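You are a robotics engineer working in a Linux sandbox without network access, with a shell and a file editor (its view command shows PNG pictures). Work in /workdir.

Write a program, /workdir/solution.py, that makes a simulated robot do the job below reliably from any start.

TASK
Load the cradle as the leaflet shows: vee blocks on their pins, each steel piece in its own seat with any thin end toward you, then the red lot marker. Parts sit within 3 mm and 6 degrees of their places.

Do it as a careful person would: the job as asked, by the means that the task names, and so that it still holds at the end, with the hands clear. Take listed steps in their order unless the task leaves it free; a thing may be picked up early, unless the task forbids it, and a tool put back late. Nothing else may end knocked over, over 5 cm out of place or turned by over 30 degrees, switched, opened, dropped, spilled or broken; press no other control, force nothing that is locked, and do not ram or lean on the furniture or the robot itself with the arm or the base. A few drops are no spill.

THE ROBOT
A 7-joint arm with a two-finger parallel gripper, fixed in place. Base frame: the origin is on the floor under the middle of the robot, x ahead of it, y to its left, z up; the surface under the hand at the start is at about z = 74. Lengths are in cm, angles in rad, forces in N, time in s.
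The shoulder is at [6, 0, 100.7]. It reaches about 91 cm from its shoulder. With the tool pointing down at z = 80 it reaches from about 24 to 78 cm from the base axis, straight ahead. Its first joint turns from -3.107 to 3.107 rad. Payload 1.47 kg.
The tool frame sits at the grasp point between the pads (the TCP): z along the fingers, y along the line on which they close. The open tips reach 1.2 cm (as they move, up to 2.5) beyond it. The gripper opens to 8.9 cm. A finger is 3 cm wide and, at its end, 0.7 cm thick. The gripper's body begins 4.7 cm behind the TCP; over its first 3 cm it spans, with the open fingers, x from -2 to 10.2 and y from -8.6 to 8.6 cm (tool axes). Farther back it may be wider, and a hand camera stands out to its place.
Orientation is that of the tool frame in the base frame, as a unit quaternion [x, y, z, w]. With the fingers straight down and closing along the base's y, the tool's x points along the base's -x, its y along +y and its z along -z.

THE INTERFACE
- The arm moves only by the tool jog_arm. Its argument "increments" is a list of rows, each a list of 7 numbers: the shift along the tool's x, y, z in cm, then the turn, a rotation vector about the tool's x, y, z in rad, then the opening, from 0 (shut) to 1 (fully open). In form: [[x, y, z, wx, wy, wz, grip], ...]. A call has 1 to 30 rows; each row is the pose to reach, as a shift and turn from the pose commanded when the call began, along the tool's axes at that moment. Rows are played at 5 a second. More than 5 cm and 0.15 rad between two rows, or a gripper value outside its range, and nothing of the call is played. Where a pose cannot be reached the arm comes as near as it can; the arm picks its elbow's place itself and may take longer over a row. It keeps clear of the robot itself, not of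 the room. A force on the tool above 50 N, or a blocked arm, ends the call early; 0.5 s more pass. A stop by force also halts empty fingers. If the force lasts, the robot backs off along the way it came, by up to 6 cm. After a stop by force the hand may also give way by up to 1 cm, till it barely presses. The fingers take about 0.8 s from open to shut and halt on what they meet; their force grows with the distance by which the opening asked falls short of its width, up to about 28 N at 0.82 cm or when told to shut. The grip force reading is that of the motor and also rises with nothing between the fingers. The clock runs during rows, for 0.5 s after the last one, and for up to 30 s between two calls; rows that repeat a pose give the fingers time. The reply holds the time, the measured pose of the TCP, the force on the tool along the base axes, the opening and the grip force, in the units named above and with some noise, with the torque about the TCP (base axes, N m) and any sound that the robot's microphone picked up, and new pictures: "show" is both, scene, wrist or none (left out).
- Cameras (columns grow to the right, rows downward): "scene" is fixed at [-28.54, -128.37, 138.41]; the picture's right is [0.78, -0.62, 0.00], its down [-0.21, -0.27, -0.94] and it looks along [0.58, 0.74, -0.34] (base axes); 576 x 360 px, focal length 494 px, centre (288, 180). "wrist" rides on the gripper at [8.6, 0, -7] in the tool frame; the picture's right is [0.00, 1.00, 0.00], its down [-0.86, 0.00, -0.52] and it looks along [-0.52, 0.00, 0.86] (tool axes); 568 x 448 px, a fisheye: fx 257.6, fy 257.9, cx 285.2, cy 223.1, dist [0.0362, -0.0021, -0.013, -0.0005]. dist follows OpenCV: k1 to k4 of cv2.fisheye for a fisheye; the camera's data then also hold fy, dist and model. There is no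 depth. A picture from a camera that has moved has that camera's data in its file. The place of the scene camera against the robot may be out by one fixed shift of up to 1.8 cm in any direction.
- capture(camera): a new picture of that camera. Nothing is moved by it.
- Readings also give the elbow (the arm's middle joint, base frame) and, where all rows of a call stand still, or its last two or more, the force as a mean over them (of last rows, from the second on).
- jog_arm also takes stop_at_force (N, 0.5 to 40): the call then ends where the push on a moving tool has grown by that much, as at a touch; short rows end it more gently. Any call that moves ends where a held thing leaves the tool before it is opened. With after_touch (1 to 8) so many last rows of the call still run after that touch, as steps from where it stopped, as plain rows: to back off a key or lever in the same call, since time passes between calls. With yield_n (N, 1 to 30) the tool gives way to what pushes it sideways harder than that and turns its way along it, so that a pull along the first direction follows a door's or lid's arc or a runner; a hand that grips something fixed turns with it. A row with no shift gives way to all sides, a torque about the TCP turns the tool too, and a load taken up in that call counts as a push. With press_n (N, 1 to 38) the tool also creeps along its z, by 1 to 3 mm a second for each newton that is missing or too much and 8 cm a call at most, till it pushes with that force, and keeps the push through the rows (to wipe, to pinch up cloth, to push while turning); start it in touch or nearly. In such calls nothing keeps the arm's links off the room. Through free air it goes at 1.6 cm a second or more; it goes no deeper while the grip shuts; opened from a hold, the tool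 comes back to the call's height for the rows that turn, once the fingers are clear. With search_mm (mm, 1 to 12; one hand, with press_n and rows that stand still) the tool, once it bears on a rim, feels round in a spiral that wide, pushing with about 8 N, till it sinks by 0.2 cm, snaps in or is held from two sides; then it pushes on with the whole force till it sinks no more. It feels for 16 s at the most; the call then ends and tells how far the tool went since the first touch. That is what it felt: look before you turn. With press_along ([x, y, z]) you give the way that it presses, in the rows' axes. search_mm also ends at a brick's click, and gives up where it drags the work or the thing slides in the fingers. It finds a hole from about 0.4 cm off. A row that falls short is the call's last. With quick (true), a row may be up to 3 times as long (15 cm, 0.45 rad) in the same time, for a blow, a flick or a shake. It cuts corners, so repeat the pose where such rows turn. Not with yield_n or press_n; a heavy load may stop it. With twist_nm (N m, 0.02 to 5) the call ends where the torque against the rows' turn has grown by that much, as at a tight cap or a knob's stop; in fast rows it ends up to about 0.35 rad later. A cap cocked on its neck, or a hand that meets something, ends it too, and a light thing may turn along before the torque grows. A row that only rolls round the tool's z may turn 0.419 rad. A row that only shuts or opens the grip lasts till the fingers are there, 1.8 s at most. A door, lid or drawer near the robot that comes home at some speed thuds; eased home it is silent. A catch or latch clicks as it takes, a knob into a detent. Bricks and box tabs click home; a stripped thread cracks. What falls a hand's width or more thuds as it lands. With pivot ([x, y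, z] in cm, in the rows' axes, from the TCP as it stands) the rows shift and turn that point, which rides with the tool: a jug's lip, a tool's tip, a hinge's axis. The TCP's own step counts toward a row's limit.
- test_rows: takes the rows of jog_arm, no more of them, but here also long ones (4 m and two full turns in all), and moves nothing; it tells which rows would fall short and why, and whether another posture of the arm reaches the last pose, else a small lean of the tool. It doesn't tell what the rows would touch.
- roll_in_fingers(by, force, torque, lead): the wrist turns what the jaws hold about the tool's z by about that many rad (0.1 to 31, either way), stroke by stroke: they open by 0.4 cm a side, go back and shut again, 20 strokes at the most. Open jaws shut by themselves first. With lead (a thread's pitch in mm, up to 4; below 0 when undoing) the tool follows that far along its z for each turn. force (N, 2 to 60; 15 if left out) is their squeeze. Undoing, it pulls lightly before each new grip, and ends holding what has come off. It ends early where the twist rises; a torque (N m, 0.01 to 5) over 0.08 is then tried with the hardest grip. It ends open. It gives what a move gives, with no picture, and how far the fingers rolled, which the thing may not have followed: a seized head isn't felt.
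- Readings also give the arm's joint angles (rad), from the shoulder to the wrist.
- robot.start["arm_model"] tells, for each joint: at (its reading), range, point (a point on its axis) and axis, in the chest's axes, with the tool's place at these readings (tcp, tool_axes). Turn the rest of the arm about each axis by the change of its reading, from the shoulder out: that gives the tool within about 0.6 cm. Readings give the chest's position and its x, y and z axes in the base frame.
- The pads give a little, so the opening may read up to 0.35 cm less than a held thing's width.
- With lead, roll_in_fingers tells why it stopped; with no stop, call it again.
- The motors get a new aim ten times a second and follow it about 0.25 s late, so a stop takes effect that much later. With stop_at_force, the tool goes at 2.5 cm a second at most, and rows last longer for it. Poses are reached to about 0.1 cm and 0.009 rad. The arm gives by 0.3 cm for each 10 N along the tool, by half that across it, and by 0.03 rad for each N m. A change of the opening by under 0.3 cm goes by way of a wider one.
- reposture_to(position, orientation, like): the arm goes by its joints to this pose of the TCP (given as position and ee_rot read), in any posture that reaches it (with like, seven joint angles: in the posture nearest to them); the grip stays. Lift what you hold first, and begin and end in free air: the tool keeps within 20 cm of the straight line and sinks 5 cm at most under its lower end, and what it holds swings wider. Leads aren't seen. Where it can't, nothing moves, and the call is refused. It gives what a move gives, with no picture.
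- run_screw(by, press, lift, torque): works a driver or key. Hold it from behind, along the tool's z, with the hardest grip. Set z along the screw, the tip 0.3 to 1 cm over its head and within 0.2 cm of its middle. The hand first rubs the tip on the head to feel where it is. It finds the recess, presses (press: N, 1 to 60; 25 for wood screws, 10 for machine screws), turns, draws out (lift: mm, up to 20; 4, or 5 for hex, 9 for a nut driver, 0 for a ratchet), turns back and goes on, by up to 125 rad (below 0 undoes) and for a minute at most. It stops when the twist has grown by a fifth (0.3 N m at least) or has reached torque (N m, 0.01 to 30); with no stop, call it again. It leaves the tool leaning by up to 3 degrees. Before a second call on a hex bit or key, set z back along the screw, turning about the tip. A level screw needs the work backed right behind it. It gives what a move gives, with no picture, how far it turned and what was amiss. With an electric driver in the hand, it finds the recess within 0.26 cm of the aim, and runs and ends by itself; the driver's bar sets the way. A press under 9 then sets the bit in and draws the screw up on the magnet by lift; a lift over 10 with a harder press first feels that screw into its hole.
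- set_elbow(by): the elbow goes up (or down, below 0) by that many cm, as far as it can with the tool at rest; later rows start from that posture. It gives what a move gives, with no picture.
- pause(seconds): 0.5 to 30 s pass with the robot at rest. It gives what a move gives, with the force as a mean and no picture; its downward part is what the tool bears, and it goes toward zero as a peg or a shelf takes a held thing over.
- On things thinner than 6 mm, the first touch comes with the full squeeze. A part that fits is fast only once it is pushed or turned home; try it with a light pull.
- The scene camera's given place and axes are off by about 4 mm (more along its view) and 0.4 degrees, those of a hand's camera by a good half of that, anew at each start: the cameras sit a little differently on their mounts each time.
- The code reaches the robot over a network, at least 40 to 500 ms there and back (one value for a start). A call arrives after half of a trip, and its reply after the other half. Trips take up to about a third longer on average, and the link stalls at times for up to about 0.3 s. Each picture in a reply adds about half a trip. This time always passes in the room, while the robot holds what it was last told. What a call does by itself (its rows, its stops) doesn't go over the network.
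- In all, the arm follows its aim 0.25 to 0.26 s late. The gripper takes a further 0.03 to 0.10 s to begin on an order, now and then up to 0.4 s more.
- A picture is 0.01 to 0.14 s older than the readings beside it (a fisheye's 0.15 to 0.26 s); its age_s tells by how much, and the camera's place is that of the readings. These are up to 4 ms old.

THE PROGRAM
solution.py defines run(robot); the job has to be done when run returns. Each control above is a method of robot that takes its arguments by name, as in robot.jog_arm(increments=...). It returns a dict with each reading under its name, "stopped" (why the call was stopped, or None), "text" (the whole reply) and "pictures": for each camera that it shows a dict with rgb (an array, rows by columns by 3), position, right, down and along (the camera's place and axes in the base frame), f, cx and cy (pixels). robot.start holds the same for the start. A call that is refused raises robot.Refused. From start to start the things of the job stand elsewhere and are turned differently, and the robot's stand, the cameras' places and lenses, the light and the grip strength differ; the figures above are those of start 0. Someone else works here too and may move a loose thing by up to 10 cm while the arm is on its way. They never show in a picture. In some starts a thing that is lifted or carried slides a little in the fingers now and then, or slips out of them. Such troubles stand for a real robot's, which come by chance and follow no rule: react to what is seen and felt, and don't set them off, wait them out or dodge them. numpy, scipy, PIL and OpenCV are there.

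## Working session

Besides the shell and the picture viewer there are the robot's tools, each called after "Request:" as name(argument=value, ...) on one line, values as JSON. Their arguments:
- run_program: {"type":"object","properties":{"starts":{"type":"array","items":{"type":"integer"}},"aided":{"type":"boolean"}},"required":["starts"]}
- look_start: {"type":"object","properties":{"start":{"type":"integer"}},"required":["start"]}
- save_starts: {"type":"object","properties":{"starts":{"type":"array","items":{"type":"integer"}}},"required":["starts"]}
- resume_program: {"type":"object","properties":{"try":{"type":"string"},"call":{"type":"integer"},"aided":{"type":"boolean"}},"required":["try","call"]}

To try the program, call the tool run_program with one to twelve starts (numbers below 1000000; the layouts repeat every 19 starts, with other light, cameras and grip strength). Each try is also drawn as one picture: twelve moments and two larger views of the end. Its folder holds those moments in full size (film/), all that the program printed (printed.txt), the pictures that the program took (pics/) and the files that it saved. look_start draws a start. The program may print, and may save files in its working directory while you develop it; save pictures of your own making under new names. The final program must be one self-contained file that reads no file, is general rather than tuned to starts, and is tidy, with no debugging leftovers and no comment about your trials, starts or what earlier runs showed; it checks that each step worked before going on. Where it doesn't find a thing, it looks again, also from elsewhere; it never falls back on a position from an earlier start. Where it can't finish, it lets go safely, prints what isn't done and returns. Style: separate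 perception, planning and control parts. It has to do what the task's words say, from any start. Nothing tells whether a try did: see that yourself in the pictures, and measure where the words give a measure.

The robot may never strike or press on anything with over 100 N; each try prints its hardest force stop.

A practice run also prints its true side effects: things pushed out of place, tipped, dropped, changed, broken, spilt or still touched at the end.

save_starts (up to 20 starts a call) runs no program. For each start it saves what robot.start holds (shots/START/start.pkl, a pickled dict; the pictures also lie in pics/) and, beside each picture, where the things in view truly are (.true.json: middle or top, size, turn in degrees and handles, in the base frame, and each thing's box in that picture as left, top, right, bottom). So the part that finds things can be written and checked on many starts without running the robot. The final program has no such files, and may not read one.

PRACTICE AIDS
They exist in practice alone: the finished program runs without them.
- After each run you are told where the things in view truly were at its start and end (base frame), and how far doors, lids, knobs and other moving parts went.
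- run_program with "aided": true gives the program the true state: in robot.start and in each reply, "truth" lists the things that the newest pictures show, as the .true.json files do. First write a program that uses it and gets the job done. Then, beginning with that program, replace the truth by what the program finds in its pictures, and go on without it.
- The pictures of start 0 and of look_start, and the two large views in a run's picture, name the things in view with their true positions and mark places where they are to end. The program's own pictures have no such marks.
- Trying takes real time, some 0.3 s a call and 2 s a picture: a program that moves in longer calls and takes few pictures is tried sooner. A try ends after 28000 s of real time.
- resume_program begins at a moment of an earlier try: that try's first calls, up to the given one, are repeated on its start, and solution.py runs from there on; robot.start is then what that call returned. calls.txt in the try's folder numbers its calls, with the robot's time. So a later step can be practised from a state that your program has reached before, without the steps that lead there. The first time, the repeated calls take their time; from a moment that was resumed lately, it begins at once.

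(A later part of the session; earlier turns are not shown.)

```bash
cd /workdir && cat src/3_plan.py
```

```text
# =============================================================================
# Planning: reach, clearance, paths, viewpoints and grasps
# =============================================================================

SHOULDER = np.array([6.0, 0.0, 100.7])
CAMERA_MOUNT = np.array([8.6, 0.0, -7.0])
DOWN = np.diag([1.0, -1.0, -1.0])
FULLY_OPEN = 8.9
STAND_OFF = 7.0
MOST_STRETCH, MOST_TILT, MOST_TWIST = 64.6, np.radians(66), np.radians(160)


def to_polar(tool):
    """A tool pose as bearing, radius, height, two tilts and the twist of the wrist."""
    x, y, _ = tool.p - SHOULDER
    bearing = np.arctan2(y, x)
    R = turn(-bearing * Z) @ tool.R @ DOWN
    tilt = swing(Z, R[:, 2])
    twist = turn(-tilt) @ R
    return np.array([bearing, np.hypot(x, y), tool.p[2], tilt[0], tilt[1], np.arctan2(twist[1, 0], twist[0, 0])])


def from_polar(bearing, radius, height, tilt_x, tilt_y, twist):
    R = turn(bearing * Z)
    return Pose(SHOULDER * [1, 1, 0] + R @ [radius, 0, height], R @ turn([tilt_x, tilt_y, 0]) @ turn(twist * Z) @ DOWN)


def tilt_of(tool):
    return np.arccos(np.clip(-tool.R[2, 2], -1, 1))


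def wrist_point(tool):
    """The wrist joint as seen from the shoulder."""
    return tool.apply(7.6 * unit(tool.local(SHOULDER) * [1, 1, 0]) - 24.7 * Z) - SHOULDER


def stretch(tool):
    return np.linalg.norm(wrist_point(tool))


def wrist_bend(tool):
    """The sine of the hand's downward bend from the forearm; near zero the wrist flips over."""
    upper_arm, forearm, crook = 29.8, 35.1, 0.222
    wrist, length = wrist_point(tool), stretch(tool)
    angle = np.arccos(np.clip((forearm ** 2 + length ** 2 - upper_arm ** 2) / (2 * forearm * length), -1, 1))
    return tool.R[:, 2] @ turn((angle + crook + np.pi / 2) * unit(np.cross(Z, wrist))) @ unit(wrist)


def reachable(tool):
    return (12 < stretch(tool) < MOST_STRETCH and tilt_of(tool) < MOST_TILT and wrist_bend(tool) > 0.12
            and abs(to_polar(tool)[5]) < MOST_TWIST)


def box_surface(corners, spacing):
    low, high = corners.min(0), corners.max(0)
    points = grid(*(np.linspace(a, b, int(np.ceil((b - a) / spacing)) + 1) for a, b in zip(low, high))).reshape(-1, 3)
    return points[(np.isclose(points, low) | np.isclose(points, high)).any(1)]


@lru_cache(maxsize=None)
def hand_points(opening):
    """Points on the fingers and, with a centimetre to spare, on the linkage, camera and wrist."""
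    half = 7.2 + 0.27 * opening
    bulk = (box((-3, 3), (-half, half), (-13, -3.7)), box((2, 11.2), (-5, 5), (-14, -3.7)),
            box((-5.5, 5.5), (-6, 6), (-30, -8)))
    fingers = [box_surface(b, spacing) for b, spacing in zip(finger_boxes(opening), (0.45, 0.8, 1.2) * 2)]
    return np.vstack(fingers + [box_surface(b, spacing) for b, spacing in zip(bulk, (2, 2, 4))])


def body_points(body):
    """Points spread over a part's surface, in the frame in which its pose is given."""
    rings = [ring(radius, z, 8) for z0, z1, radius in body.solid.steps for z in np.arange(z0, z1, 1.0)]
    return body.pose.apply(np.vstack([body.solid.edges[::2, :3]] + rings))


def clearance(points, bodies, enough=1.5):
    """The least distance from the points to the bodies, counted up to enough."""
    least = enough
    for body in bodies:
        near = points[np.linalg.norm(points - body.middle, axis=1) < body.solid.radius + enough]
        near = near[near[:, 2] < body.corners[:, 2].max() + enough] if len(near) else near
        if len(near):
            least = min(least, float(body.distance(near).min()))
    return least


def free_space(scene, points, bodies):
    """The clearance from the bodies, the bench and the sides of the work area."""
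    _, y, z = scene.cradle.pose.local(points).T
    return min(clearance(points, bodies), z.min(), y[z < 28].min(initial=0) - WORK_AREA[1][0] + 2)


def straight(start, goal, step=3.0):
    """Poses along a straight move."""
    shift, rotation = goal.p - start.p, turn_vector(goal.R @ start.R.T)
    count = int(max(np.linalg.norm(shift) / step, np.linalg.norm(rotation) / 0.12)) + 1
    return [start.turned(t * rotation).shifted(t * shift) for t in np.arange(1, count + 1) / count]


def sweep(a, b):
    """Poses along a move between two polar poses."""
    d = b - a
    length = np.linalg.norm([d[0] * max(a[1], b[1]), d[1], d[2]])
    angle = abs(d[0] + d[5]) + np.hypot(d[3], d[4]) + abs(d[0]) * max(np.hypot(*a[3:5]), np.hypot(*b[3:5]))
    count = int(np.ceil(max(length / 4.0, angle / 0.13) - 1e-3))
    return [from_polar(*(a + d * (i + 1) / count)) for i in range(count)]


def plan_path(scene, start, twist, goal, opening, load=None):
    """The lowest clear path from start, where the wrist has that twist, to goal; load is a Body in the tool frame."""
    a, b = to_polar(start), to_polar(goal)
    a[5] += 2 * np.pi * np.round((twist - a[5]) / (2 * np.pi))
    if scene is None:
        return sweep(a, b) + [goal]
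    points = np.vstack([hand_points(round(opening, 1))] + ([body_points(load)] if load else []))
    ends = [max(pose.p[2], scene.height + 5.2 - (points @ pose.R[2]).min()) for pose in (start, goal)]
    for rise, pull in sorted(product((0, 1, 2, 3.5, 5, 8, 13, 20, 28), (0, 5, 12, 22)), key=lambda way: way[0] + way[1] / 2):
        up, over = a.copy(), b.copy()
        up[2], over[2] = np.maximum(ends, min(ends) + rise)
        inward = [np.r_[q[0], max(q[1] - pull, min(q[1], 32)), q[2:]] for q in (up, over)]
        cruise = sweep(up, inward[0]) + sweep(*inward) + sweep(inward[1], over)
        checks = [pose for pair in zip([from_polar(*up)] + cruise, cruise) for pose in straight(*pair, 2.0)]
        if all(stretch(pose) < MOST_STRETCH + 0.2 and free_space(scene, pose.apply(points), scene.bodies()) > 0.9 for pose in checks):
            return sweep(a, up) + cruise + sweep(over, b) + [goal]
    return None


def viewpoint(scene, eye, twist=0.0):
    """A tool pose within reach and clear of things from which the camera looks down from at or near eye."""
    bearing, radius = to_polar(Pose(eye, DOWN))[:2]
    for back, tilt in product(np.arange(0, 45, 1.5), (0.0, 0.2) if twist else (0.45, 0.6, 0.3, 0.15, 0.0)):
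        tool = from_polar(bearing, max(radius - back, 32), eye[2] + back / 5, 0, -tilt, twist)
        tool = tool.shifted(-tool.R @ CAMERA_MOUNT)
        if stretch(tool) < 63 and wrist_bend(tool) > 0.25 and is_free(scene, tool, FULLY_OPEN):
            break
    return tool


def is_free(scene, tool, opening):
    return reachable(tool) and free_space(scene, tool.apply(hand_points(opening)), scene.bodies()) > 1.2


def pinches(body):
    """The ways to take a body between the pads: (cost, point, closing direction, approach, width)."""
    pose, axis = body.pose, body.pose.R[:, 2]
    if body.kind in BLOCKS:
        sides = [(abs(x), [x, 0, 1.25], Y, 2.0) for x in (0, -0.8, 0.8, -1.6, 1.6)]
        sides += [(2 + abs(y), [0, y, 1.3], X, 4.4) for y in (0, -0.9, 0.9)]
        for cost, point, closing, width in sides:
            closing = pose.R @ closing
            if abs(closing[2]) < 0.75:
                yield cost, pose.apply(point), closing, unit(closing * closing[2] - Z), width
    elif abs(axis[2]) > 0.9:
        for closing in ring(1, 0, 24)[:12] @ pose.R.T:
            yield 0, body.middle + (3 if body.kind in RODS else -0.5) * Z, closing, -axis * np.sign(axis[2]), diameter(body.kind)
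    else:
        level = unit(np.cross(axis, Z))
        shifts = (0, -0.7, 0.7, -1.4, 1.4, -2.5, 2.5) if body.kind in RODS else (0,)
        for shift, roll in product(shifts, np.radians((0, -10, 10, -20, 20, -32, 32))):
            closing = turn(roll * axis) @ level
            yield (0.7 * shift ** 2 + 0.5 * abs(shift) + 2.5 * abs(roll), pose.apply((balance_point(body.kind) + shift) * Z),
                   closing, np.cross(axis, closing), diameter(body.kind))


def in_tool(body, tool):
    """A body as seen from the tool; a round one is rolled so that its y is the fingers'."""
    pose = tool.inverse() @ body.pose
    if body.kind not in BLOCKS:
        pose = Pose(pose.p, pose.R @ turn(np.arctan2(-pose.R[1, 0], pose.R[1, 1]) * Z))
    return Body(body.kind, pose)


def squeezed(body, tool, planned):
    """A body in the tool frame after the pads have pushed it to their middle and turned it square to them."""
    pose = in_tool(body, tool).pose
    pose = pose.turned(swing(pose.R @ planned.pose.R[1], Y), about=Y * pose.apply(planned.pose.local(2 * Z)) + 2 * Z)
    return Body(body.kind, pose.shifted(-Y * pose.apply(body.solid.middle)))


def symmetries(kind):
    spins = [turn(angle * Z) for angle in np.radians(np.arange(0, 360, 30 if kind is MARKER else 180))]
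    return spins + [turn(np.pi * Y) @ R for R in spins if kind in (DARK, BRIGHT)]


Release = namedtuple("Release", "cost tool opening")
Grasp = namedtuple("Grasp", "cost tool opening width load direct")


def plan_release(scene, tool, width, bodies):
    """The Release at a tool pose if the hand can get there and let go, else None."""
    if reachable(tool) and reachable(tool.shifted(5 * Z)):
        for gap, cost in ((1.4, 0), (0.6, 1)):
            points = np.vstack([hand_points(round(width + gap, 1)), hand_points(round(width, 1))])
            if min(free_space(scene, tool.apply(points) + up * Z, bodies) for up in (0, 2)) > 0.1:
                return Release(cost + 3 * tilt_of(tool) ** 2 + ramp(stretch(tool), 61, 64), tool, width + gap)
    return None


def plan_seating(scene, load, width, seat, but=None):
    """The best Release that leaves a held part in its seat, or None."""
    place, options = scene.place(seat), []
    if clearance(body_points(Body(load.kind, place)), [b for b in scene.loose if b is not but]) < 0:
        return None
    for R in symmetries(load.kind):
        release = plan_release(scene, place @ Pose(R=R) @ load.pose.inverse(), width, scene.bodies(but))
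        if release:
            best_side = scene.cradle.pose.R[:, 0 if load.kind in RODS else 1]
            options.append(release._replace(cost=release.cost + 0.15 * (1 - release.tool.R[:, 0] @ best_side)))
    return min(options, key=lambda option: option.cost, default=None)


def parking_spots(scene, but=None):
    """Free spots of the bench within easy reach, the roomiest first."""
    spots = scene.cradle.pose.apply(grid(np.arange(*WORK_AREA[0], 2), np.arange(-44, 45, 2), [0]).reshape(-1, 3))
    radius = np.linalg.norm((spots - SHOULDER)[:, :2], axis=1)
    spots = spots[(radius > 30) & (radius < 67)]
    room = np.min([b.distance(spots + 0.3 * Z) for b in scene.bodies(but)] + [[scene.inside_bench(p) - 3 for p in spots]], 0)
    best = []
    while room.max() > 3 and len(best) < 10:
        best.append(spots[room.argmax()])
        room[np.linalg.norm(spots - best[-1], axis=1) < 8] = 0
    return best


def plan_parking(scene, load, width, spots, but=None):
    """A Release that sets a held part down on the bench, upright if the hand can turn that far, or None."""
    sides = [(4, turn(s * np.pi / 2 * axis)) for axis in ((Y, X) if load.kind in BLOCKS else (Y,)) for s in (-1, 1)]
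    bodies = scene.bodies(but)
    for cost, rest in [(0, R) for _, R in sides] if load.kind in RODS else [(0, np.eye(3))] + sides:
        if tilt_of(Pose(R=rest @ load.pose.R.T)) > MOST_TILT:
            continue
        for spot in spots:
            parked = [resting(load.kind, turn(yaw * Z) @ rest, spot) for yaw in np.radians(np.arange(0, 360, 30))]
            tools = [(body.pose @ load.pose.inverse(), body) for body in parked]
            if tools[0][0].apply(hand_points(round(width, 1)))[:, 2].min() < scene.height + 0.1:
                break
            for tool, body in sorted(tools, key=lambda pair: awkwardness(pair[0])):
                release = clearance(body_points(body), bodies, 3) > 2 and plan_release(scene, tool, width, bodies)
                if release:
                    return release._replace(cost=release.cost + cost)
    return None


def awkwardness(tool):
    """A cost for twisting the wrist, stretching the arm and leaning the fingers toward the robot."""
    _, _, _, _, inward, twist = to_polar(tool)
    return 0.04 * twist ** 2 + 1.5 * ramp(stretch(tool), 60, 64) + 2 * max(inward, 0) + tilt_of(tool)


def fit_fingers(scene, body, point, R, width, skew):
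    """(cost, tool, opening): how deep and how wide the fingers best go around a point, or None."""
    soft = [b for b in scene.loose if b is not body]
    hard = [b for b in scene.bodies(body) if b not in soft]
    span = width / np.cos(skew) + 3 * abs(np.tan(skew))
    depths = np.array([0.75, 0.45, 0.2, 0.0, -0.2, -0.45, -0.75])
    if body.kind in RODS:  # a corner of a pitched finger reaches deeper than its middle
        depth_costs = np.interp(depths + abs(R[:, 2] @ body.pose.R[:, 2]), (-0.3, -0.2, 0, 0.2, 0.75), (40, 8, 4, 1, 0))
    else:
        depth_costs = np.interp(depths, (-0.75, -0.45, 0), (3, 1, 0))
    depth_costs += 0.6 * (depths[0] - depths)
    for (depth, depth_cost), (gap, gap_cost) in product(zip(depths, depth_costs), ((2.2, 0), (1.2, 0.4), (0.6, 1.2))):
        if best and depth_cost + gap_cost >= best[0]:
            continue
        tool, opening = Pose(point + (depth - finger_reach(width)) * R[:, 2], R), round(min(span + gap, FULLY_OPEN), 1)
        shut = tool.apply(hand_points(round(width, 1)))
        if shut[:, 2].min() < scene.height + 0.2 or stretch(tool) > MOST_STRETCH:
            continue
        points = np.vstack([shut] + [tool.apply(hand_points(opening) - back * Z) for back in (0, 3, STAND_OFF)])
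        room = free_space(scene, points, hard)
        if room < -1.2:
            return None
        if room > 0.05:
            beside = clearance(points, soft)
            cost = depth_cost + gap_cost + 2 * ramp(min(clearance(points, hard), beside), 0.5, 0) + 12 * ramp(beside, 0.1, -0.8)
            if beside > -0.8 and (best is None or cost < best[0]):
                best = cost, tool, opening
    return best


def plan_grasp(scene, body, seat, avoid=(), keep=None, limit=30.0):
    """The cheapest Grasp that brings a body to its seat, directly or by way of the bench, or None.

    Tool poses like those in avoid cost extra, and so do those unlike keep.
    """
    pitches, skews = np.radians((0, -12, 12, -22, 22, -30, 30, -38, 38, -48, 48, -60, 60)), np.radians((0, -15, 15, -28, 28))
    ways = [(pinch[0] + 1.5 * abs(pitch) + (10 if body.kind in RODS else 4) * abs(skew), pinch, side, pitch, skew)
            for pinch, side, pitch, skew in product(pinches(body), (1, -1), pitches, skews)
            if skew == 0 or (body.kind is not MARKER and abs(skew) * pinch[4] < 1.5)]
    spots, best = parking_spots(scene, body), None
    for cost, (_, point, closing, approach, width), side, pitch, skew in sorted(ways, key=lambda way: way[0]):
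        if cost >= limit:
            break
        approach = turn(pitch * closing) @ approach
        R = turn(skew * Z) @ np.c_[np.cross(side * closing, approach), side * closing, approach]
        rough = Pose(point - 2.6 * R[:, 2], R)
        if not reachable(rough):
            continue
        cost += awkwardness(rough)
        cost += sum(2 for t in avoid if np.linalg.norm(t.p - rough.p) < 2 and np.linalg.norm(t.R - R) < 0.2)
        cost += min(np.linalg.norm(keep.R - R), 1.0) if keep else 0
        fingers = cost < limit and fit_fingers(scene, body, point, R, width, skew)
        if not fingers or cost + fingers[0] >= limit:
            continue
        cost, tool, opening = cost + fingers[0], *fingers[1:]
        load = in_tool(body, tool.turned(-skew * Z, point))
        release = direct = plan_seating(scene, load, width, seat, body)
        if not direct:
            cost += 6
            release = cost < limit and plan_parking(scene, load, width, spots, body)
        if release and cost + release.cost < limit:
            limit = cost + release.cost
            best = Grasp(limit, tool, opening, width, load, bool(direct))
    return best
```

```bash
cd /workdir && cat src/4_control.py src/5_job.py; cat dev/debug_tail.py dev/build.sh dev/par.sh dev/lib.py dev/t14.py
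```

```text
# =============================================================================
# Control: moving the arm and the fingers
# =============================================================================


class Mishap(Exception):
    """A step did not go as planned."""


class Arm:
    """Plays tool poses on the robot and keeps track of the pose that was last commanded."""

    def __init__(self, robot):
        self.robot, self.camera = robot, Camera()
        self._read(robot.start)
        self.aim, self.grip = self.tool, FULLY_OPEN

    def _read(self, reply):
        self.reply, self.opening, self.joints = reply, reply["opening"], reply["joint angles"]
        self.tool = Pose(reply["position"], Rotation.from_quat(reply["ee_rot"]).as_matrix())

    @property
    def twist(self):
        return -self.joints[6]

    def _play(self, poses, **options):
        """One call of the robot; True if it ran to its end."""
        rows = [np.r_[self.aim.local(pose.p), turn_vector(self.aim.R.T @ pose.R), self.grip / FULLY_OPEN].tolist()
                for pose in poses]
        self._read(self.robot.jog_arm(increments=rows, **options))
        goal, stopped = poses[-1], bool(self.reply["stopped"])
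        off_place = stopped or np.linalg.norm(self.tool.p - goal.p) > 0.6
        off_angle = np.linalg.norm(turn_vector(self.tool.R @ goal.R.T)) > (0.006 if stopped else 0.02)
        if off_place or off_angle: log("  off", self.tool.p - goal.p, turn_vector(self.tool.R @ goal.R.T), self.opening, (self.reply["stopped"] or str(self.joints))[:70])
        self.aim = Pose(self.tool.p if off_place else goal.p, self.tool.R if off_angle else goal.R)
        return not (off_place or off_angle)

    def follow(self, path, look=False):
        """Move through free air; with look, return the View from the end of the path."""
        path = path + path[-1:] * look
        while path:
            poses, path = path[:24], path[24:]
            if not self._play(poses, **({"show": "wrist"} if look and not path else {})):
                raise Mishap(f"a move ended early ({self.reply['stopped'] or 'out of reach'})")
        return View(self.reply["pictures"]["wrist"], self.camera, self.tool, self.opening) if look else None

    def look(self):
        return self.follow([self.aim], look=True)

    def move(self, goal, look=False):
        return self.follow(straight(self.aim, goal, 2.0) + [goal], look)

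    def settle(self, goal, tolerance):
        """Correct the aim till the measured position is over the goal's."""
        for _ in range(4):
            error = goal.p - self.tool.p
            if np.linalg.norm(error[:2]) < tolerance and abs(error[2]) < 0.2:
                break
            self.move(self.aim.shifted(0.8 * error))

    def probe(self, shift, force, step):
        """Move straight till the end or till something pushes back; True if something did."""
        step = max(step, np.linalg.norm(shift) / 28)
        return not self._play(straight(self.aim, self.aim.shifted(shift), step), stop_at_force=force)

    def feel_for_pins(self):
        """Press down lightly and spiral till the held part sinks."""
        self._play([self.aim] * 5, press_n=9, search_mm=6, press_along=(-Z @ self.aim.R).tolist())
        self.aim = self.tool

    def set_fingers(self, opening):
        self.grip = min(opening, FULLY_OPEN)
        return self._play([self.aim] * 3)

    def can_reach(self, path):
        rows = [np.r_[self.aim.local(pose.p), turn_vector(self.aim.R.T @ pose.R), 1].tolist() for pose in path]
        return "would fall short" not in self.robot.test_rows(increments=rows)

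    def raise_elbow(self):
        self._read(self.robot.set_elbow(by=20))


# =============================================================================
# The job
# =============================================================================

BENCH_HEIGHT = 74.0
SURVEY = ((-10, -36), (6, -33), (-8, -12), (-8, 8), (6, 30), (-10, 32))  # camera places around the cradle
ATTEMPTS = 10


class Job:
    def __init__(self, robot):
        self.arm, self.scene = Arm(robot), None
        self.load, self.width = None, 0.0  # the held part, in the tool frame, and its width
        self.handled = None  # where a part was last moved to or lost
        self.failed_grasps, self.searches = [], 0

    # --- moving and looking ---

    def go(self, goal, look=False):
        arm = self.arm
        path = plan_path(self.scene, arm.aim, arm.twist, goal, max(arm.grip, arm.opening), self.load)
        if path is None:
            raise Mishap("no clear path")
        return arm.follow(path, look)

    def look_from(self, eye, twist=0.0):
        self.arm.grip = FULLY_OPEN
        return self.go(viewpoint(self.scene, eye, twist), look=True)

    def look_over_bench(self):
        """Pictures of the whole bench, each time from somewhat other places."""
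        shift = 5 * np.sin([2.0 * self.searches, 1.3 * self.searches])
        self.searches += 1
        return [self.look_from(self.scene.cradle.pose.apply([*(place + shift), 30])) for place in SURVEY]

    def look_at_cradle(self):
        places = (((-3, 15, 21), np.pi / 2), ((7, 0, 21), 0), ((-5, 0, 22), 0), ((3, -15, 21), -np.pi / 2))
        return [self.look_from(self.scene.cradle.pose.apply(eye), twist) for eye, twist in places]

    def locate_cradle(self):
        arm = self.arm
        for radius, bearing in product((42, 52), (-0.1, 0.6, -0.7)):
            view = self.go(from_polar(bearing, radius, 100 + radius / 4, 0, -0.45, 0), look=True)
            arm.camera.bench_tint = bench_tint(view, BENCH_HEIGHT)
            cradle = find_cradle([view], BENCH_HEIGHT)
            if cradle:
                self.scene = Scene(cradle)
                self.scene.find_furniture([view])
                arm.raise_elbow()
                return view
        raise Mishap("the cradle is not in sight")

    def survey(self):
        """Find all things, and learn from them how the camera sits on the hand."""
        wide = [self.locate_cradle()] + self.look_over_bench()
        scene, camera = self.scene, self.arm.camera
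        scene.find_furniture(wide)
        views = wide + self.look_at_cradle()
        calibrate(camera, views, [scene.cradle], [], COARSE + FINE)
        scene.find_furniture(wide)
        scene.find_parts(wide)
        standing = [scene.cradle] + [b for b in scene.loose if b.kind in BLOCKS and b.pose.R[2, 2] > 0.9999]
        calibrate(camera, views, standing, [b for b in scene.screens() if b not in standing], FINE)
        log("survey", scene.cradle.pose.p, camera.error, [k.name for k in scene.missing()])

    def search(self, kind):
        """Look for missing parts: first where one was last handled, then all over the bench."""
        scene, views = self.scene, []
        if self.handled is not None:
            spot = np.r_[self.handled[:2], scene.height + 24]
            views = [self.look_from(spot + offset) for offset in ring(7, 0, 3)]
            scene.refresh(views, spot - 24 * Z)
            scene.find_parts(views, (2.5, 5))
        if kind in scene.missing():
            views += self.look_over_bench()
            scene.find_furniture(views)
            scene.find_parts(views, (0, 2.5, 5))

    # --- picking up ---

    def choose(self, seat):
        """The part to take next for a seat, and its grasp."""
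        scene = self.scene
        if seat.kind in scene.missing() and (self.handled is not None or all(b.kind is not seat.kind for b in scene.loose)):
            self.search(seat.kind)
        near = scene.place(seat).p if self.handled is None else self.handled
        best = None
        for part in sorted((b for b in scene.loose if b.kind is seat.kind), key=lambda b: np.linalg.norm(b.middle - near)):
            grasp = plan_grasp(scene, part, seat, self.failed_grasps, limit=best[1].cost if best else 30.0)
            if grasp:
                best = part, grasp
                if grasp.cost < 2.5 or self.handled is not None:
                    break
        if best is None:
            scene.loose = [b for b in scene.loose if b.kind is not seat.kind]
            raise Mishap("none is found that can be grasped")
        return best

    def approach(self, seat):
        """Hover over a part, measure it from close by and return it with its final grasp."""
        arm, scene = self.arm, self.scene
        part, grasp = self.choose(seat)
        self.handled = part.middle
        hover = grasp.tool @ Pose(-STAND_OFF * Z)
        stops = [hover]
        if part.kind in RODS or part.pose.R[2, 2] < 0.99:
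            sides = (hover @ Pose([-2, side, -2]) for side in (-7, 7))
            stops = [tool for tool in sides if is_free(scene, tool, FULLY_OPEN)] + stops
        arm.grip = FULLY_OPEN if is_free(scene, hover, FULLY_OPEN) else grasp.opening
        views = [self.go(tool, look=True) for tool in stops]
        part = scene.measure(part, views)
        scene.refresh(views[-1:], self.handled, but=part)
        if part is None:
            raise Mishap("it is no longer where it was seen")
        grasp = plan_grasp(scene, part, seat, self.failed_grasps, keep=grasp.tool)
        if grasp is None:
            raise Mishap("it cannot be grasped where it lies")
        log("grasp", round(grasp.cost, 1), to_polar(grasp.tool), grasp.opening, grasp.width, grasp.direct)
        return part, grasp

    def pick(self, part, grasp):
        arm, scene = self.arm, self.scene
        self.failed_grasps.append(grasp.tool)
        arm.grip = grasp.opening
        if np.linalg.norm(grasp.tool.R - arm.aim.R) > 0.3:
            self.go(grasp.tool @ Pose(-STAND_OFF * Z))
        above = grasp.tool @ Pose(-4.5 * Z)
        arm.move(above)
        arm.settle(above, 0.1 if grasp.opening < grasp.width + 1.5 else 0.3)
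        arm.probe(grasp.tool.p - arm.tool.p, 6, 0.45)
        if grasp.tool.local(arm.tool.p)[2] < -0.45:
            raise Mishap("the fingers met something on the way down")
        view = arm.look()
        part = scene.measure(part, [view])
        if part is None or np.linalg.norm(arm.tool.local(part.middle) - grasp.load.middle) > 1.2:
            raise Mishap("it is not between the fingers")
        arm.set_fingers(0)
        scene.loose.remove(part)
        log("shut", arm.opening, arm.reply["grip_force"], arm.reply["contact_force"], arm.joints)
        if not -0.4 < arm.opening - grasp.width < 0.25:
            raise Mishap("the fingers did not shut squarely on it")
        self.load, self.width = squeezed(part, arm.tool, grasp.load), grasp.width
        self.failed_grasps.pop()

    # --- putting down ---

    def check_load(self, view):
        """Measure how the held part sits in the fingers now."""
        score, body = measure_held(Body(self.load.kind, view.tool @ self.load.pose), view, self.scene.screens())
        if self.arm.opening < self.width - 0.5 or score < 0.3:
            raise Mishap("it has slipped in the fingers")
        self.load = in_tool(body, view.tool)

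    def let_go(self, opening):
        """Open the fingers, draw back and return the View from there."""
        self.arm.set_fingers(opening)
        self.load, self.handled = None, self.arm.tool.p
        return self.arm.move(self.arm.aim.shifted(3 * Z) @ Pose(-3 * Z), look=True)

    def park(self):
        """Set the held part down on a free spot, to take it anew."""
        arm, scene = self.arm, self.scene
        release = plan_parking(scene, self.load, self.width, parking_spots(scene))
        if release is None:
            raise Mishap("there is no room to set it down")
        self.go(release.tool.shifted(3 * Z))
        arm.probe(-4 * Z, 5, 0.3)
        part = Body(self.load.kind, arm.tool @ self.load.pose)
        scene.loose.append(resting(part.kind, release.tool.R @ self.load.pose.R, np.r_[part.middle[:2], scene.height]))
        scene.measure(scene.loose[-1], [self.let_go(release.opening)])

    def lower_into(self, seat):
        """Bring the held part down in its seat. Returns the Release, or None if it did not go home."""
        arm, scene = self.arm, self.scene
        lift = (seat.pin + 0.5) * Z
        for _ in range(3):
            release = plan_seating(scene, self.load, self.width, seat)
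            if release is None:
                break
            self.check_load(self.go(release.tool.shifted(lift + 1.3 * Z), look=True))
            release = plan_seating(scene, self.load, self.width, seat)
            if release is None or np.linalg.norm(release.tool.R - arm.aim.R) > 0.15:
                continue
            arm.move(release.tool.shifted(lift))
            arm.settle(release.tool.shifted(lift), 0.09)
            arm.probe(-lift - 0.6 * Z, 8, 0.2)
            log("down", arm.tool.p - release.tool.p, arm.joints)
            if seat.pin and arm.tool.p[2] - release.tool.p[2] > 0.35:
                arm.feel_for_pins()
                log("felt", arm.tool.p - release.tool.p)
            if arm.opening < self.width - 0.5:
                raise Mishap("it has slipped out of the fingers")
            if arm.tool.p[2] - release.tool.p[2] < (0.35 if seat.pin else 0.6):
                return release
        return None

    def confirm(self, seat, views):
        """Record what the views show of a seat; True if its part sits well."""
        scene, place = self.scene, self.scene.place(seat)
        scene.seated.pop(seat, None)
        score, body = measure_seated(seat.kind, place, views, scene.screens())
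        shift, angle = misfit(body, place)
        log("confirm", seat.name, round(score, 2), body.pose.p - place.p, round(angle, 3))
        if score > 0.4 and shift < 0.22 and angle < 0.08:
            scene.seated[seat] = body
        elif score > LIKELY:
            scene.loose.append(body)
        if seat not in scene.seated:
            self.handled = place.p
        return seat in scene.seated

    def fill(self, seat):
        self.pick(*self.approach(seat))
        release = self.lower_into(seat)
        if release is None:
            self.park()
        elif self.confirm(seat, [self.let_go(release.opening)]):
            self.handled = None

    def inspect(self):
        """Check all seated parts again from several sides."""
        views = self.look_at_cradle()
        return all([self.confirm(seat, views) for seat in list(self.scene.seated)])

    # --- the whole ---

    def free_hand(self):
        """After a mishap: set down whatever is held and draw the hand back."""
        arm = self.arm
        if self.load and arm.opening > 1.0:
            try:
                return self.park()
            except Mishap:
                if self.load:
                    arm.probe((self.scene.height - arm.tool.p[2]) * Z, 5, 0.4)
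        if self.load:
            self.load, self.handled = None, arm.tool.p
        if arm.grip == 0:
            arm.set_fingers(arm.opening + 1.0)
        if self.scene and arm.tool.p[2] < self.scene.height + 11:
            arm.move(arm.aim.shifted(2 * Z) @ Pose(-4 * Z))

    def undone(self):
        return [seat for seat in SEATS if not self.scene or seat not in self.scene.seated]

    def step(self):
        """Do the next thing that is due; True once all is seen to be in place."""
        if self.scene is None:
            self.survey()
        elif not self.undone():
            return self.inspect()
        elif self.undone()[0].kind is not MARKER or self.inspect():
            self.fill(self.undone()[0])
        return False

    def run(self):
        attempts, troubled = Counter(), False
        while True:
            task = next((f"{seat.kind.name} for {seat.name}" for seat in self.undone()), "final check")
            attempts[task] += 1
            log("==", task, self.arm.reply["time"])
            try:
                if troubled:
                    self.free_hand()
                troubled = False
                if attempts[task] <= ATTEMPTS and self.step():
                    print("The cradle is loaded.")
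                    return
            except (Mishap, self.arm.robot.Refused) as mishap:
                print(f"{task}: {mishap}")
                troubled = True
            if attempts[task] > ATTEMPTS:
                break
        print("Not done:", ", ".join(f"{seat.kind.name} for {seat.name}" for seat in self.undone()) or task)


def run(robot):
    Job(robot).run()


import pickle, time
np.set_printoptions(suppress=True, precision=2, linewidth=200)
SHOTS = []
def log(*a): print(f"[{len(SHOTS)}]", *a)
_init = View.__init__
def _rec(self, picture, camera, tool, opening):
    _init(self, picture, camera, tool, opening)
    SHOTS.append(({**picture, 'rgb': cv2.imencode('.png', picture['rgb'])[1]}, tool.p, tool.R, opening))
View.__init__ = _rec
def run(robot):
    job = Job(robot)
    try: job.run()
    finally:
        print('cpu', round(time.process_time()), '\n' * 1500)
        sc = job.scene
        pickle.dump((SHOTS, job.arm.camera.error, job.arm.camera.bench_tint, sc and [(b.kind.name, b.pose.p, b.pose.R) for b in sc.bodies()], sc and sc.bench), open('shots.pkl', 'wb'))
#!/bin/bash
cd /workdir; cat src/*.py dev/debug_tail.py > solution.py; python -m py_compile solution.py
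#!/bin/bash
cd /workdir/dev; export OMP_NUM_THREADS=1 OPENBLAS_NUM_THREADS=1
python $1 $(seq 0 9) > ../tmp/a.txt 2>&1 & python $1 $(seq 10 18) > ../tmp/b.txt 2>&1; wait; cat ../tmp/a.txt ../tmp/b.txt
import glob,pickle,sys,time
sys.path.append('/workdir/tmp'); from mont import mont
exec(compile(''.join(open(f).read() for f in sorted(glob.glob('/workdir/src/*.py'))),'/workdir/solution.py','exec'))
np.set_printoptions(suppress=True,precision=3,linewidth=200)
KINDS={k.name:k for k in (LOW,HIGH,MARKER,DARK,BRIGHT,STEPPED,SHAFT)}
def mkview(r,cam): return View(r['pictures']['wrist'],cam,Pose(r['position'],Rotation.from_quat(r['ee_rot']).as_matrix()),r['opening'])
def load(s):
    b,st,sh=pickle.load(open(f'/workdir/data/s{s}.pkl','rb'))
    th={}
    for r in [r for n,r in sh][::-1]+[st]:
        for t in r['truth']:
            if not any(u['name']==t['name'] and np.linalg.norm(np.subtract(u['centre'],t['centre']))<1 for u in th.values()): th[len(th)]=t
    cam=Camera(); V=[mkview(r,cam) for n,r in sh]; cam.bench_tint=bench_tint(V[0],74)
    return b,cam,V,list(th.values())
def draw(v,bodies,scale=2,mask=False):
    im=v.picture['rgb'][:,:,::-1].copy()
    if mask: im[~v.usable]=im[~v.usable]//2+np.uint8([0,60,0])
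    im=cv2.resize(im,None,fx=scale,fy=scale,interpolation=cv2.INTER_CUBIC)
    for b in bodies:
        p,a,o=b.solid.outline(b.pose.local(v.pose.p))
        for (x,y),oo in zip((v.project(b.pose.apply(p))+.5)*scale-.5,o):
            if abs(x)<5000 and abs(y)<5000: cv2.circle(im,(int(round(x)),int(round(y))),1 if scale>1.4 else 0,(0,255,0) if oo else (255,0,255),-1)
    return im
def crop(v,bodies,size=300,half=None):
    uv=v.project(bodies[0].pose.apply(bodies[0].solid.corners)); c=(uv.max(0)+uv.min(0))/2; h=half or np.ptp(uv,axis=0).max()/2*1.25+5
    sc=min(size/(2*h),8); im=draw(v,bodies,sc)
    return cv2.getRectSubPix(im,(size,size),tuple(map(float,np.round(c*sc))))
def loadcal(s):
    b,cam,V,th=load(s); cam.error,L=pickle.load(open(f'/workdir/data/c{s}.pkl','rb'))
    for v in V: v.apply_calibration(); v.usable=v._free_of_hand()
    return cam,V,th,[Body({**KINDS,'cradle':CRADLE}[n],Pose(p,R)) for n,p,R in L]

def truebody(t,off=np.zeros(3)):
    k=KINDS[t['name']]; c=np.array(t['centre'])+off; R=turn(np.radians(t['yaw'])*Z)
    if k in RODS: return Body(k,Pose(c,R@turn(np.pi/2*X)))
    return Body(k,Pose(c-Z*t['size'][2]/2,R))
def log(*a): pass
def loadscene(s):
    cam,V,th,B=loadcal(s); sc=Scene(B[0]); K={**KINDS,'board':BOARD,'leaflet':LEAFLET}
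    sc.bench,L=pickle.load(open(f'/workdir/data/w{s}.pkl','rb')); L=[Body(K[n],Pose(p,R)) for n,p,R in L]
    sc.leaflet,sc.board,*sc.loose=L
    return sc,V,th
from lib import *
for s in map(int,sys.argv[1:]):
    sc,V,th=loadscene(s); t0=time.time(); out=''
    for seat in SEATS:
        b=min((b for b in sc.loose if b.kind is seat.kind),key=lambda b:np.linalg.norm(b.middle-SHOULDER))
        g=plan_grasp(sc,b,seat); sc.loose.remove(b)
        if not g: out+=f' | {b.kind.name[:4]} NONE r{np.linalg.norm((b.middle-SHOULDER)[:2]):.0f}'
        else:
            q=to_polar(g.tool)
            if g.cost>2.5: out+=f' | {b.kind.name[:4]} c{g.cost:.1f} r{q[1]:.0f} t{np.degrees(tilt_of(g.tool)):.0f} gap{g.opening-g.width:.1f} z{g.load.middle[2]:.1f}'+('' if g.direct else ' PARK')
            if g.direct:
                r=plan_seating(sc,g.load,g.width,seat)
                if not plan_path(sc,g.tool,q[5],r.tool.shifted(2*Z),g.width,g.load): out+=' NOPATH'
        sc.seated[seat]=Body(seat.kind,sc.place(seat))
    print(s,round(time.time()-t0,1),out)
```

```bash
cd /workdir && python - <<'E'
p='src/3_plan.py'; s=open(p).read()
s=s.replace("    depth_costs += 0.6 * (depths[0] - depths)\n","    depth_costs += 0.6 * (depths[0] - depths)\n    best = None\n")
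open(p,'w').write(s)
E
dev/build.sh; python -m pyflakes solution.py 2>&1 | head; dev/par.sh t14.py
```

```text
python3.13: No module named pyflakes
0 6.4  | flan c3.6 r77 t16 gap2.2 z2.5
1 6.2  | dark c4.8 r77 t18 gap2.2 z2.7
2 2.1  | dark c5.1 r80 t23 gap1.2 z2.5
3 1.9 
4 8.9  | brig c3.2 r69 t1 gap2.2 z2.3 | rust c4.3 r82 t26 gap2.2 z2.4
5 3.7  | rust c2.5 r40 t0 gap2.2 z2.2 | lot  c2.7 r81 t30 gap2.2 z1.3
6 9.5  | low  c5.9 r70 t22 gap2.2 z2.8 | rust c6.1 r81 t26 gap2.2 z2.1
7 5.2  | low  c6.0 r74 t22 gap2.2 z2.4 | rust c4.6 r79 t23 gap1.2 z2.0
8 10.9  | rust c2.9 r66 t12 gap2.2 z2.2 | rust c11.3 r83 t35 gap0.6 z2.8
9 17.9  | low  c8.6 r58 t12 gap3.2 z3.0 | low  c5.5 r73 t22 gap1.2 z2.5 | dark c4.3 r76 t10 gap2.2 z2.5 | rust c6.4 r82 t30 gap2.2 z3.0
10 5.7  | brig c3.4 r73 t12 gap2.2 z2.0 | rust c2.5 r77 t22 gap2.2 z2.1
11 8.6  | low  c4.7 r82 t38 gap2.2 z2.5 | brig c3.1 r56 t20 gap2.2 z2.3
12 5.6  | dark c19.6 r83 t29 gap2.2 z2.9
13 8.6  | high c4.6 r78 t30 gap4.1 z2.2 | dark c3.0 r57 t10 gap0.6 z1.7
14 3.5  | low  c3.6 r78 t22 gap3.1 z2.0 | rust c17.1 r84 t49 gap3.1 z4.2 PARK
15 1.6 
16 7.2  | high c7.2 r68 t22 gap3.2 z1.9 | rust c5.0 r80 t24 gap1.2 z2.1 | rust c12.1 r83 t34 gap0.6 z3.0
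17 3.8  | brig c6.9 r81 t28 gap3.1 z2.3 | rust c3.7 r78 t23 gap2.2 z2.5
18 2.5 
```

Request:
run_program(starts=[18], aided=true)

```text
start 18: the program ran to its end; ended at 716 s after 282 calls; force stops 0; side effects: none; picture: runs/012_start18/film.png
truly, at the start (base frame, cm): low vee block middle [48.1, 15.2, 75.3], turned -158.0 degrees; low vee block middle [27.9, -6.3, 75.3], turned -173.0 degrees; low vee block middle [36.5, 21.3, 75.3], turned 86.0 degrees; low vee block middle [46.4, 33.7, 75.3], turned -76.0 degrees; low vee block middle [63.9, 17.7, 75.3], turned -96.0 degrees; low vee block middle [33.7, -0.5, 75.3], turned -34.0 degrees; low vee block middle [71.0, 29.8, 75.3], turned 117.0 degrees; high vee block middle [61.9, 4.7, 75.6], turned -125.0 degrees; high vee block middle [31.5, -12.3, 75.6], turned 30.0 degrees; low vee block middle [29.7, 7.5, 75.3], turned 53.0 degrees; lot marker middle [59.6, -2.5, 76.2], turned 30.0 degrees; dark round blank middle [51.6, -47.7, 76.8], turned 8.0 degrees; bright round blank middle [47.3, -58.6, 75.7], turned -1.0 degrees; rusty stepped blank middle [63.1, -47.0, 76.0], turned -83.0 degrees; rusty stepped blank middle [39.5, -50.7, 76.9], turned 8.0 degrees; flanged shaft middle [36.3, -22.6, 75.4], turned 146.0 degrees
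truly, at the end (base frame, cm): low vee block middle [53.3, -11.0, 77.7], turned -90.0 degrees; low vee block middle [44.9, 1.4, 77.7], turned 90.0 degrees; low vee block middle [44.9, -4.8, 77.7], turned -90.0 degrees; low vee block middle [53.3, -23.4, 77.7], turned -90.0 degrees; low vee block middle [53.3, -4.8, 77.7], turned 90.0 degrees; low vee block middle [44.9, -23.4, 77.7], turned -90.0 degrees; high vee block middle [44.9, -17.2, 78.0], turned 90.0 degrees; high vee block middle [44.9, -11.0, 78.0], turned 90.0 degrees; low vee block middle [53.3, -17.2, 77.7], turned 90.0 degrees; dark round blank middle [49.2, 1.4, 79.6], turned 90.0 degrees; bright round blank middle [49.1, -4.8, 79.5], turned 90.0 degrees; rusty stepped blank middle [49.0, -11.0, 79.7], turned -90.0 degrees; rusty stepped blank middle [49.1, -17.2, 79.7], turned -90.0 degrees; flanged shaft middle [49.2, -23.4, 79.4], turned -90.0 degrees; leaflet middle [76.0, -9.0, 87.3], turned -90.0 degrees; notched board middle [45.5, -48.6, 74.9], turned 8.0 degrees
.291, 0.625, -1.232]
[114] confirm the end pin 0.85 [ 0.08  0.11 -0.  ] 0.0
[114] == final check 702.4
[118] confirm far pins 1 0.81 [ 0.04  0.06 -0.05] 0.005
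[118] confirm far pins 2 0.74 [ 0.02  0.03 -0.05] 0.005
[118] confirm far pins 3 0.8 [ 0.01  0.02 -0.01] 0.005
[118] confirm far pins 4 0.73 [ 0.02 -0.01 -0.05] 0.011
[118] confirm far pins 5 0.7 [ 0.03  0.01 -0.06] 0.012
[118] confirm near pins 1 0.76 [0.01 0.03 0.12] 0.013
[118] confirm near pins 2 0.79 [ 0.02  0.02 -0.02] 0.005
[118] confirm near pins 5 0.76 [0.02 0.   0.01] 0.01
[118] confirm near pins 3 0.81 [-0.01 -0.01 -0.01] 0.005
[118] confirm near pins 4 0.73 [ 0.05 -0.02 -0.04] 0.008
[118] confirm seat 1 0.76 [0.08 0.06 0.01] 0.001
[118] confirm seat 2 0.74 [-0.03  0.03  0.02] 0.001
[118] confirm seat 3 0.84 [-0.05  0.01  0.02] 0.003
[118] confirm seat 4 0.83 [ 0.05 -0.01  0.02] 0.001
[118] confirm seat 5 0.68 [0.01 0.   0.01] 0.001
[118] confirm the end pin 0.92 [ 0.04  0.08 -0.08] 0.007
The cradle is loaded.
cpu 81
```

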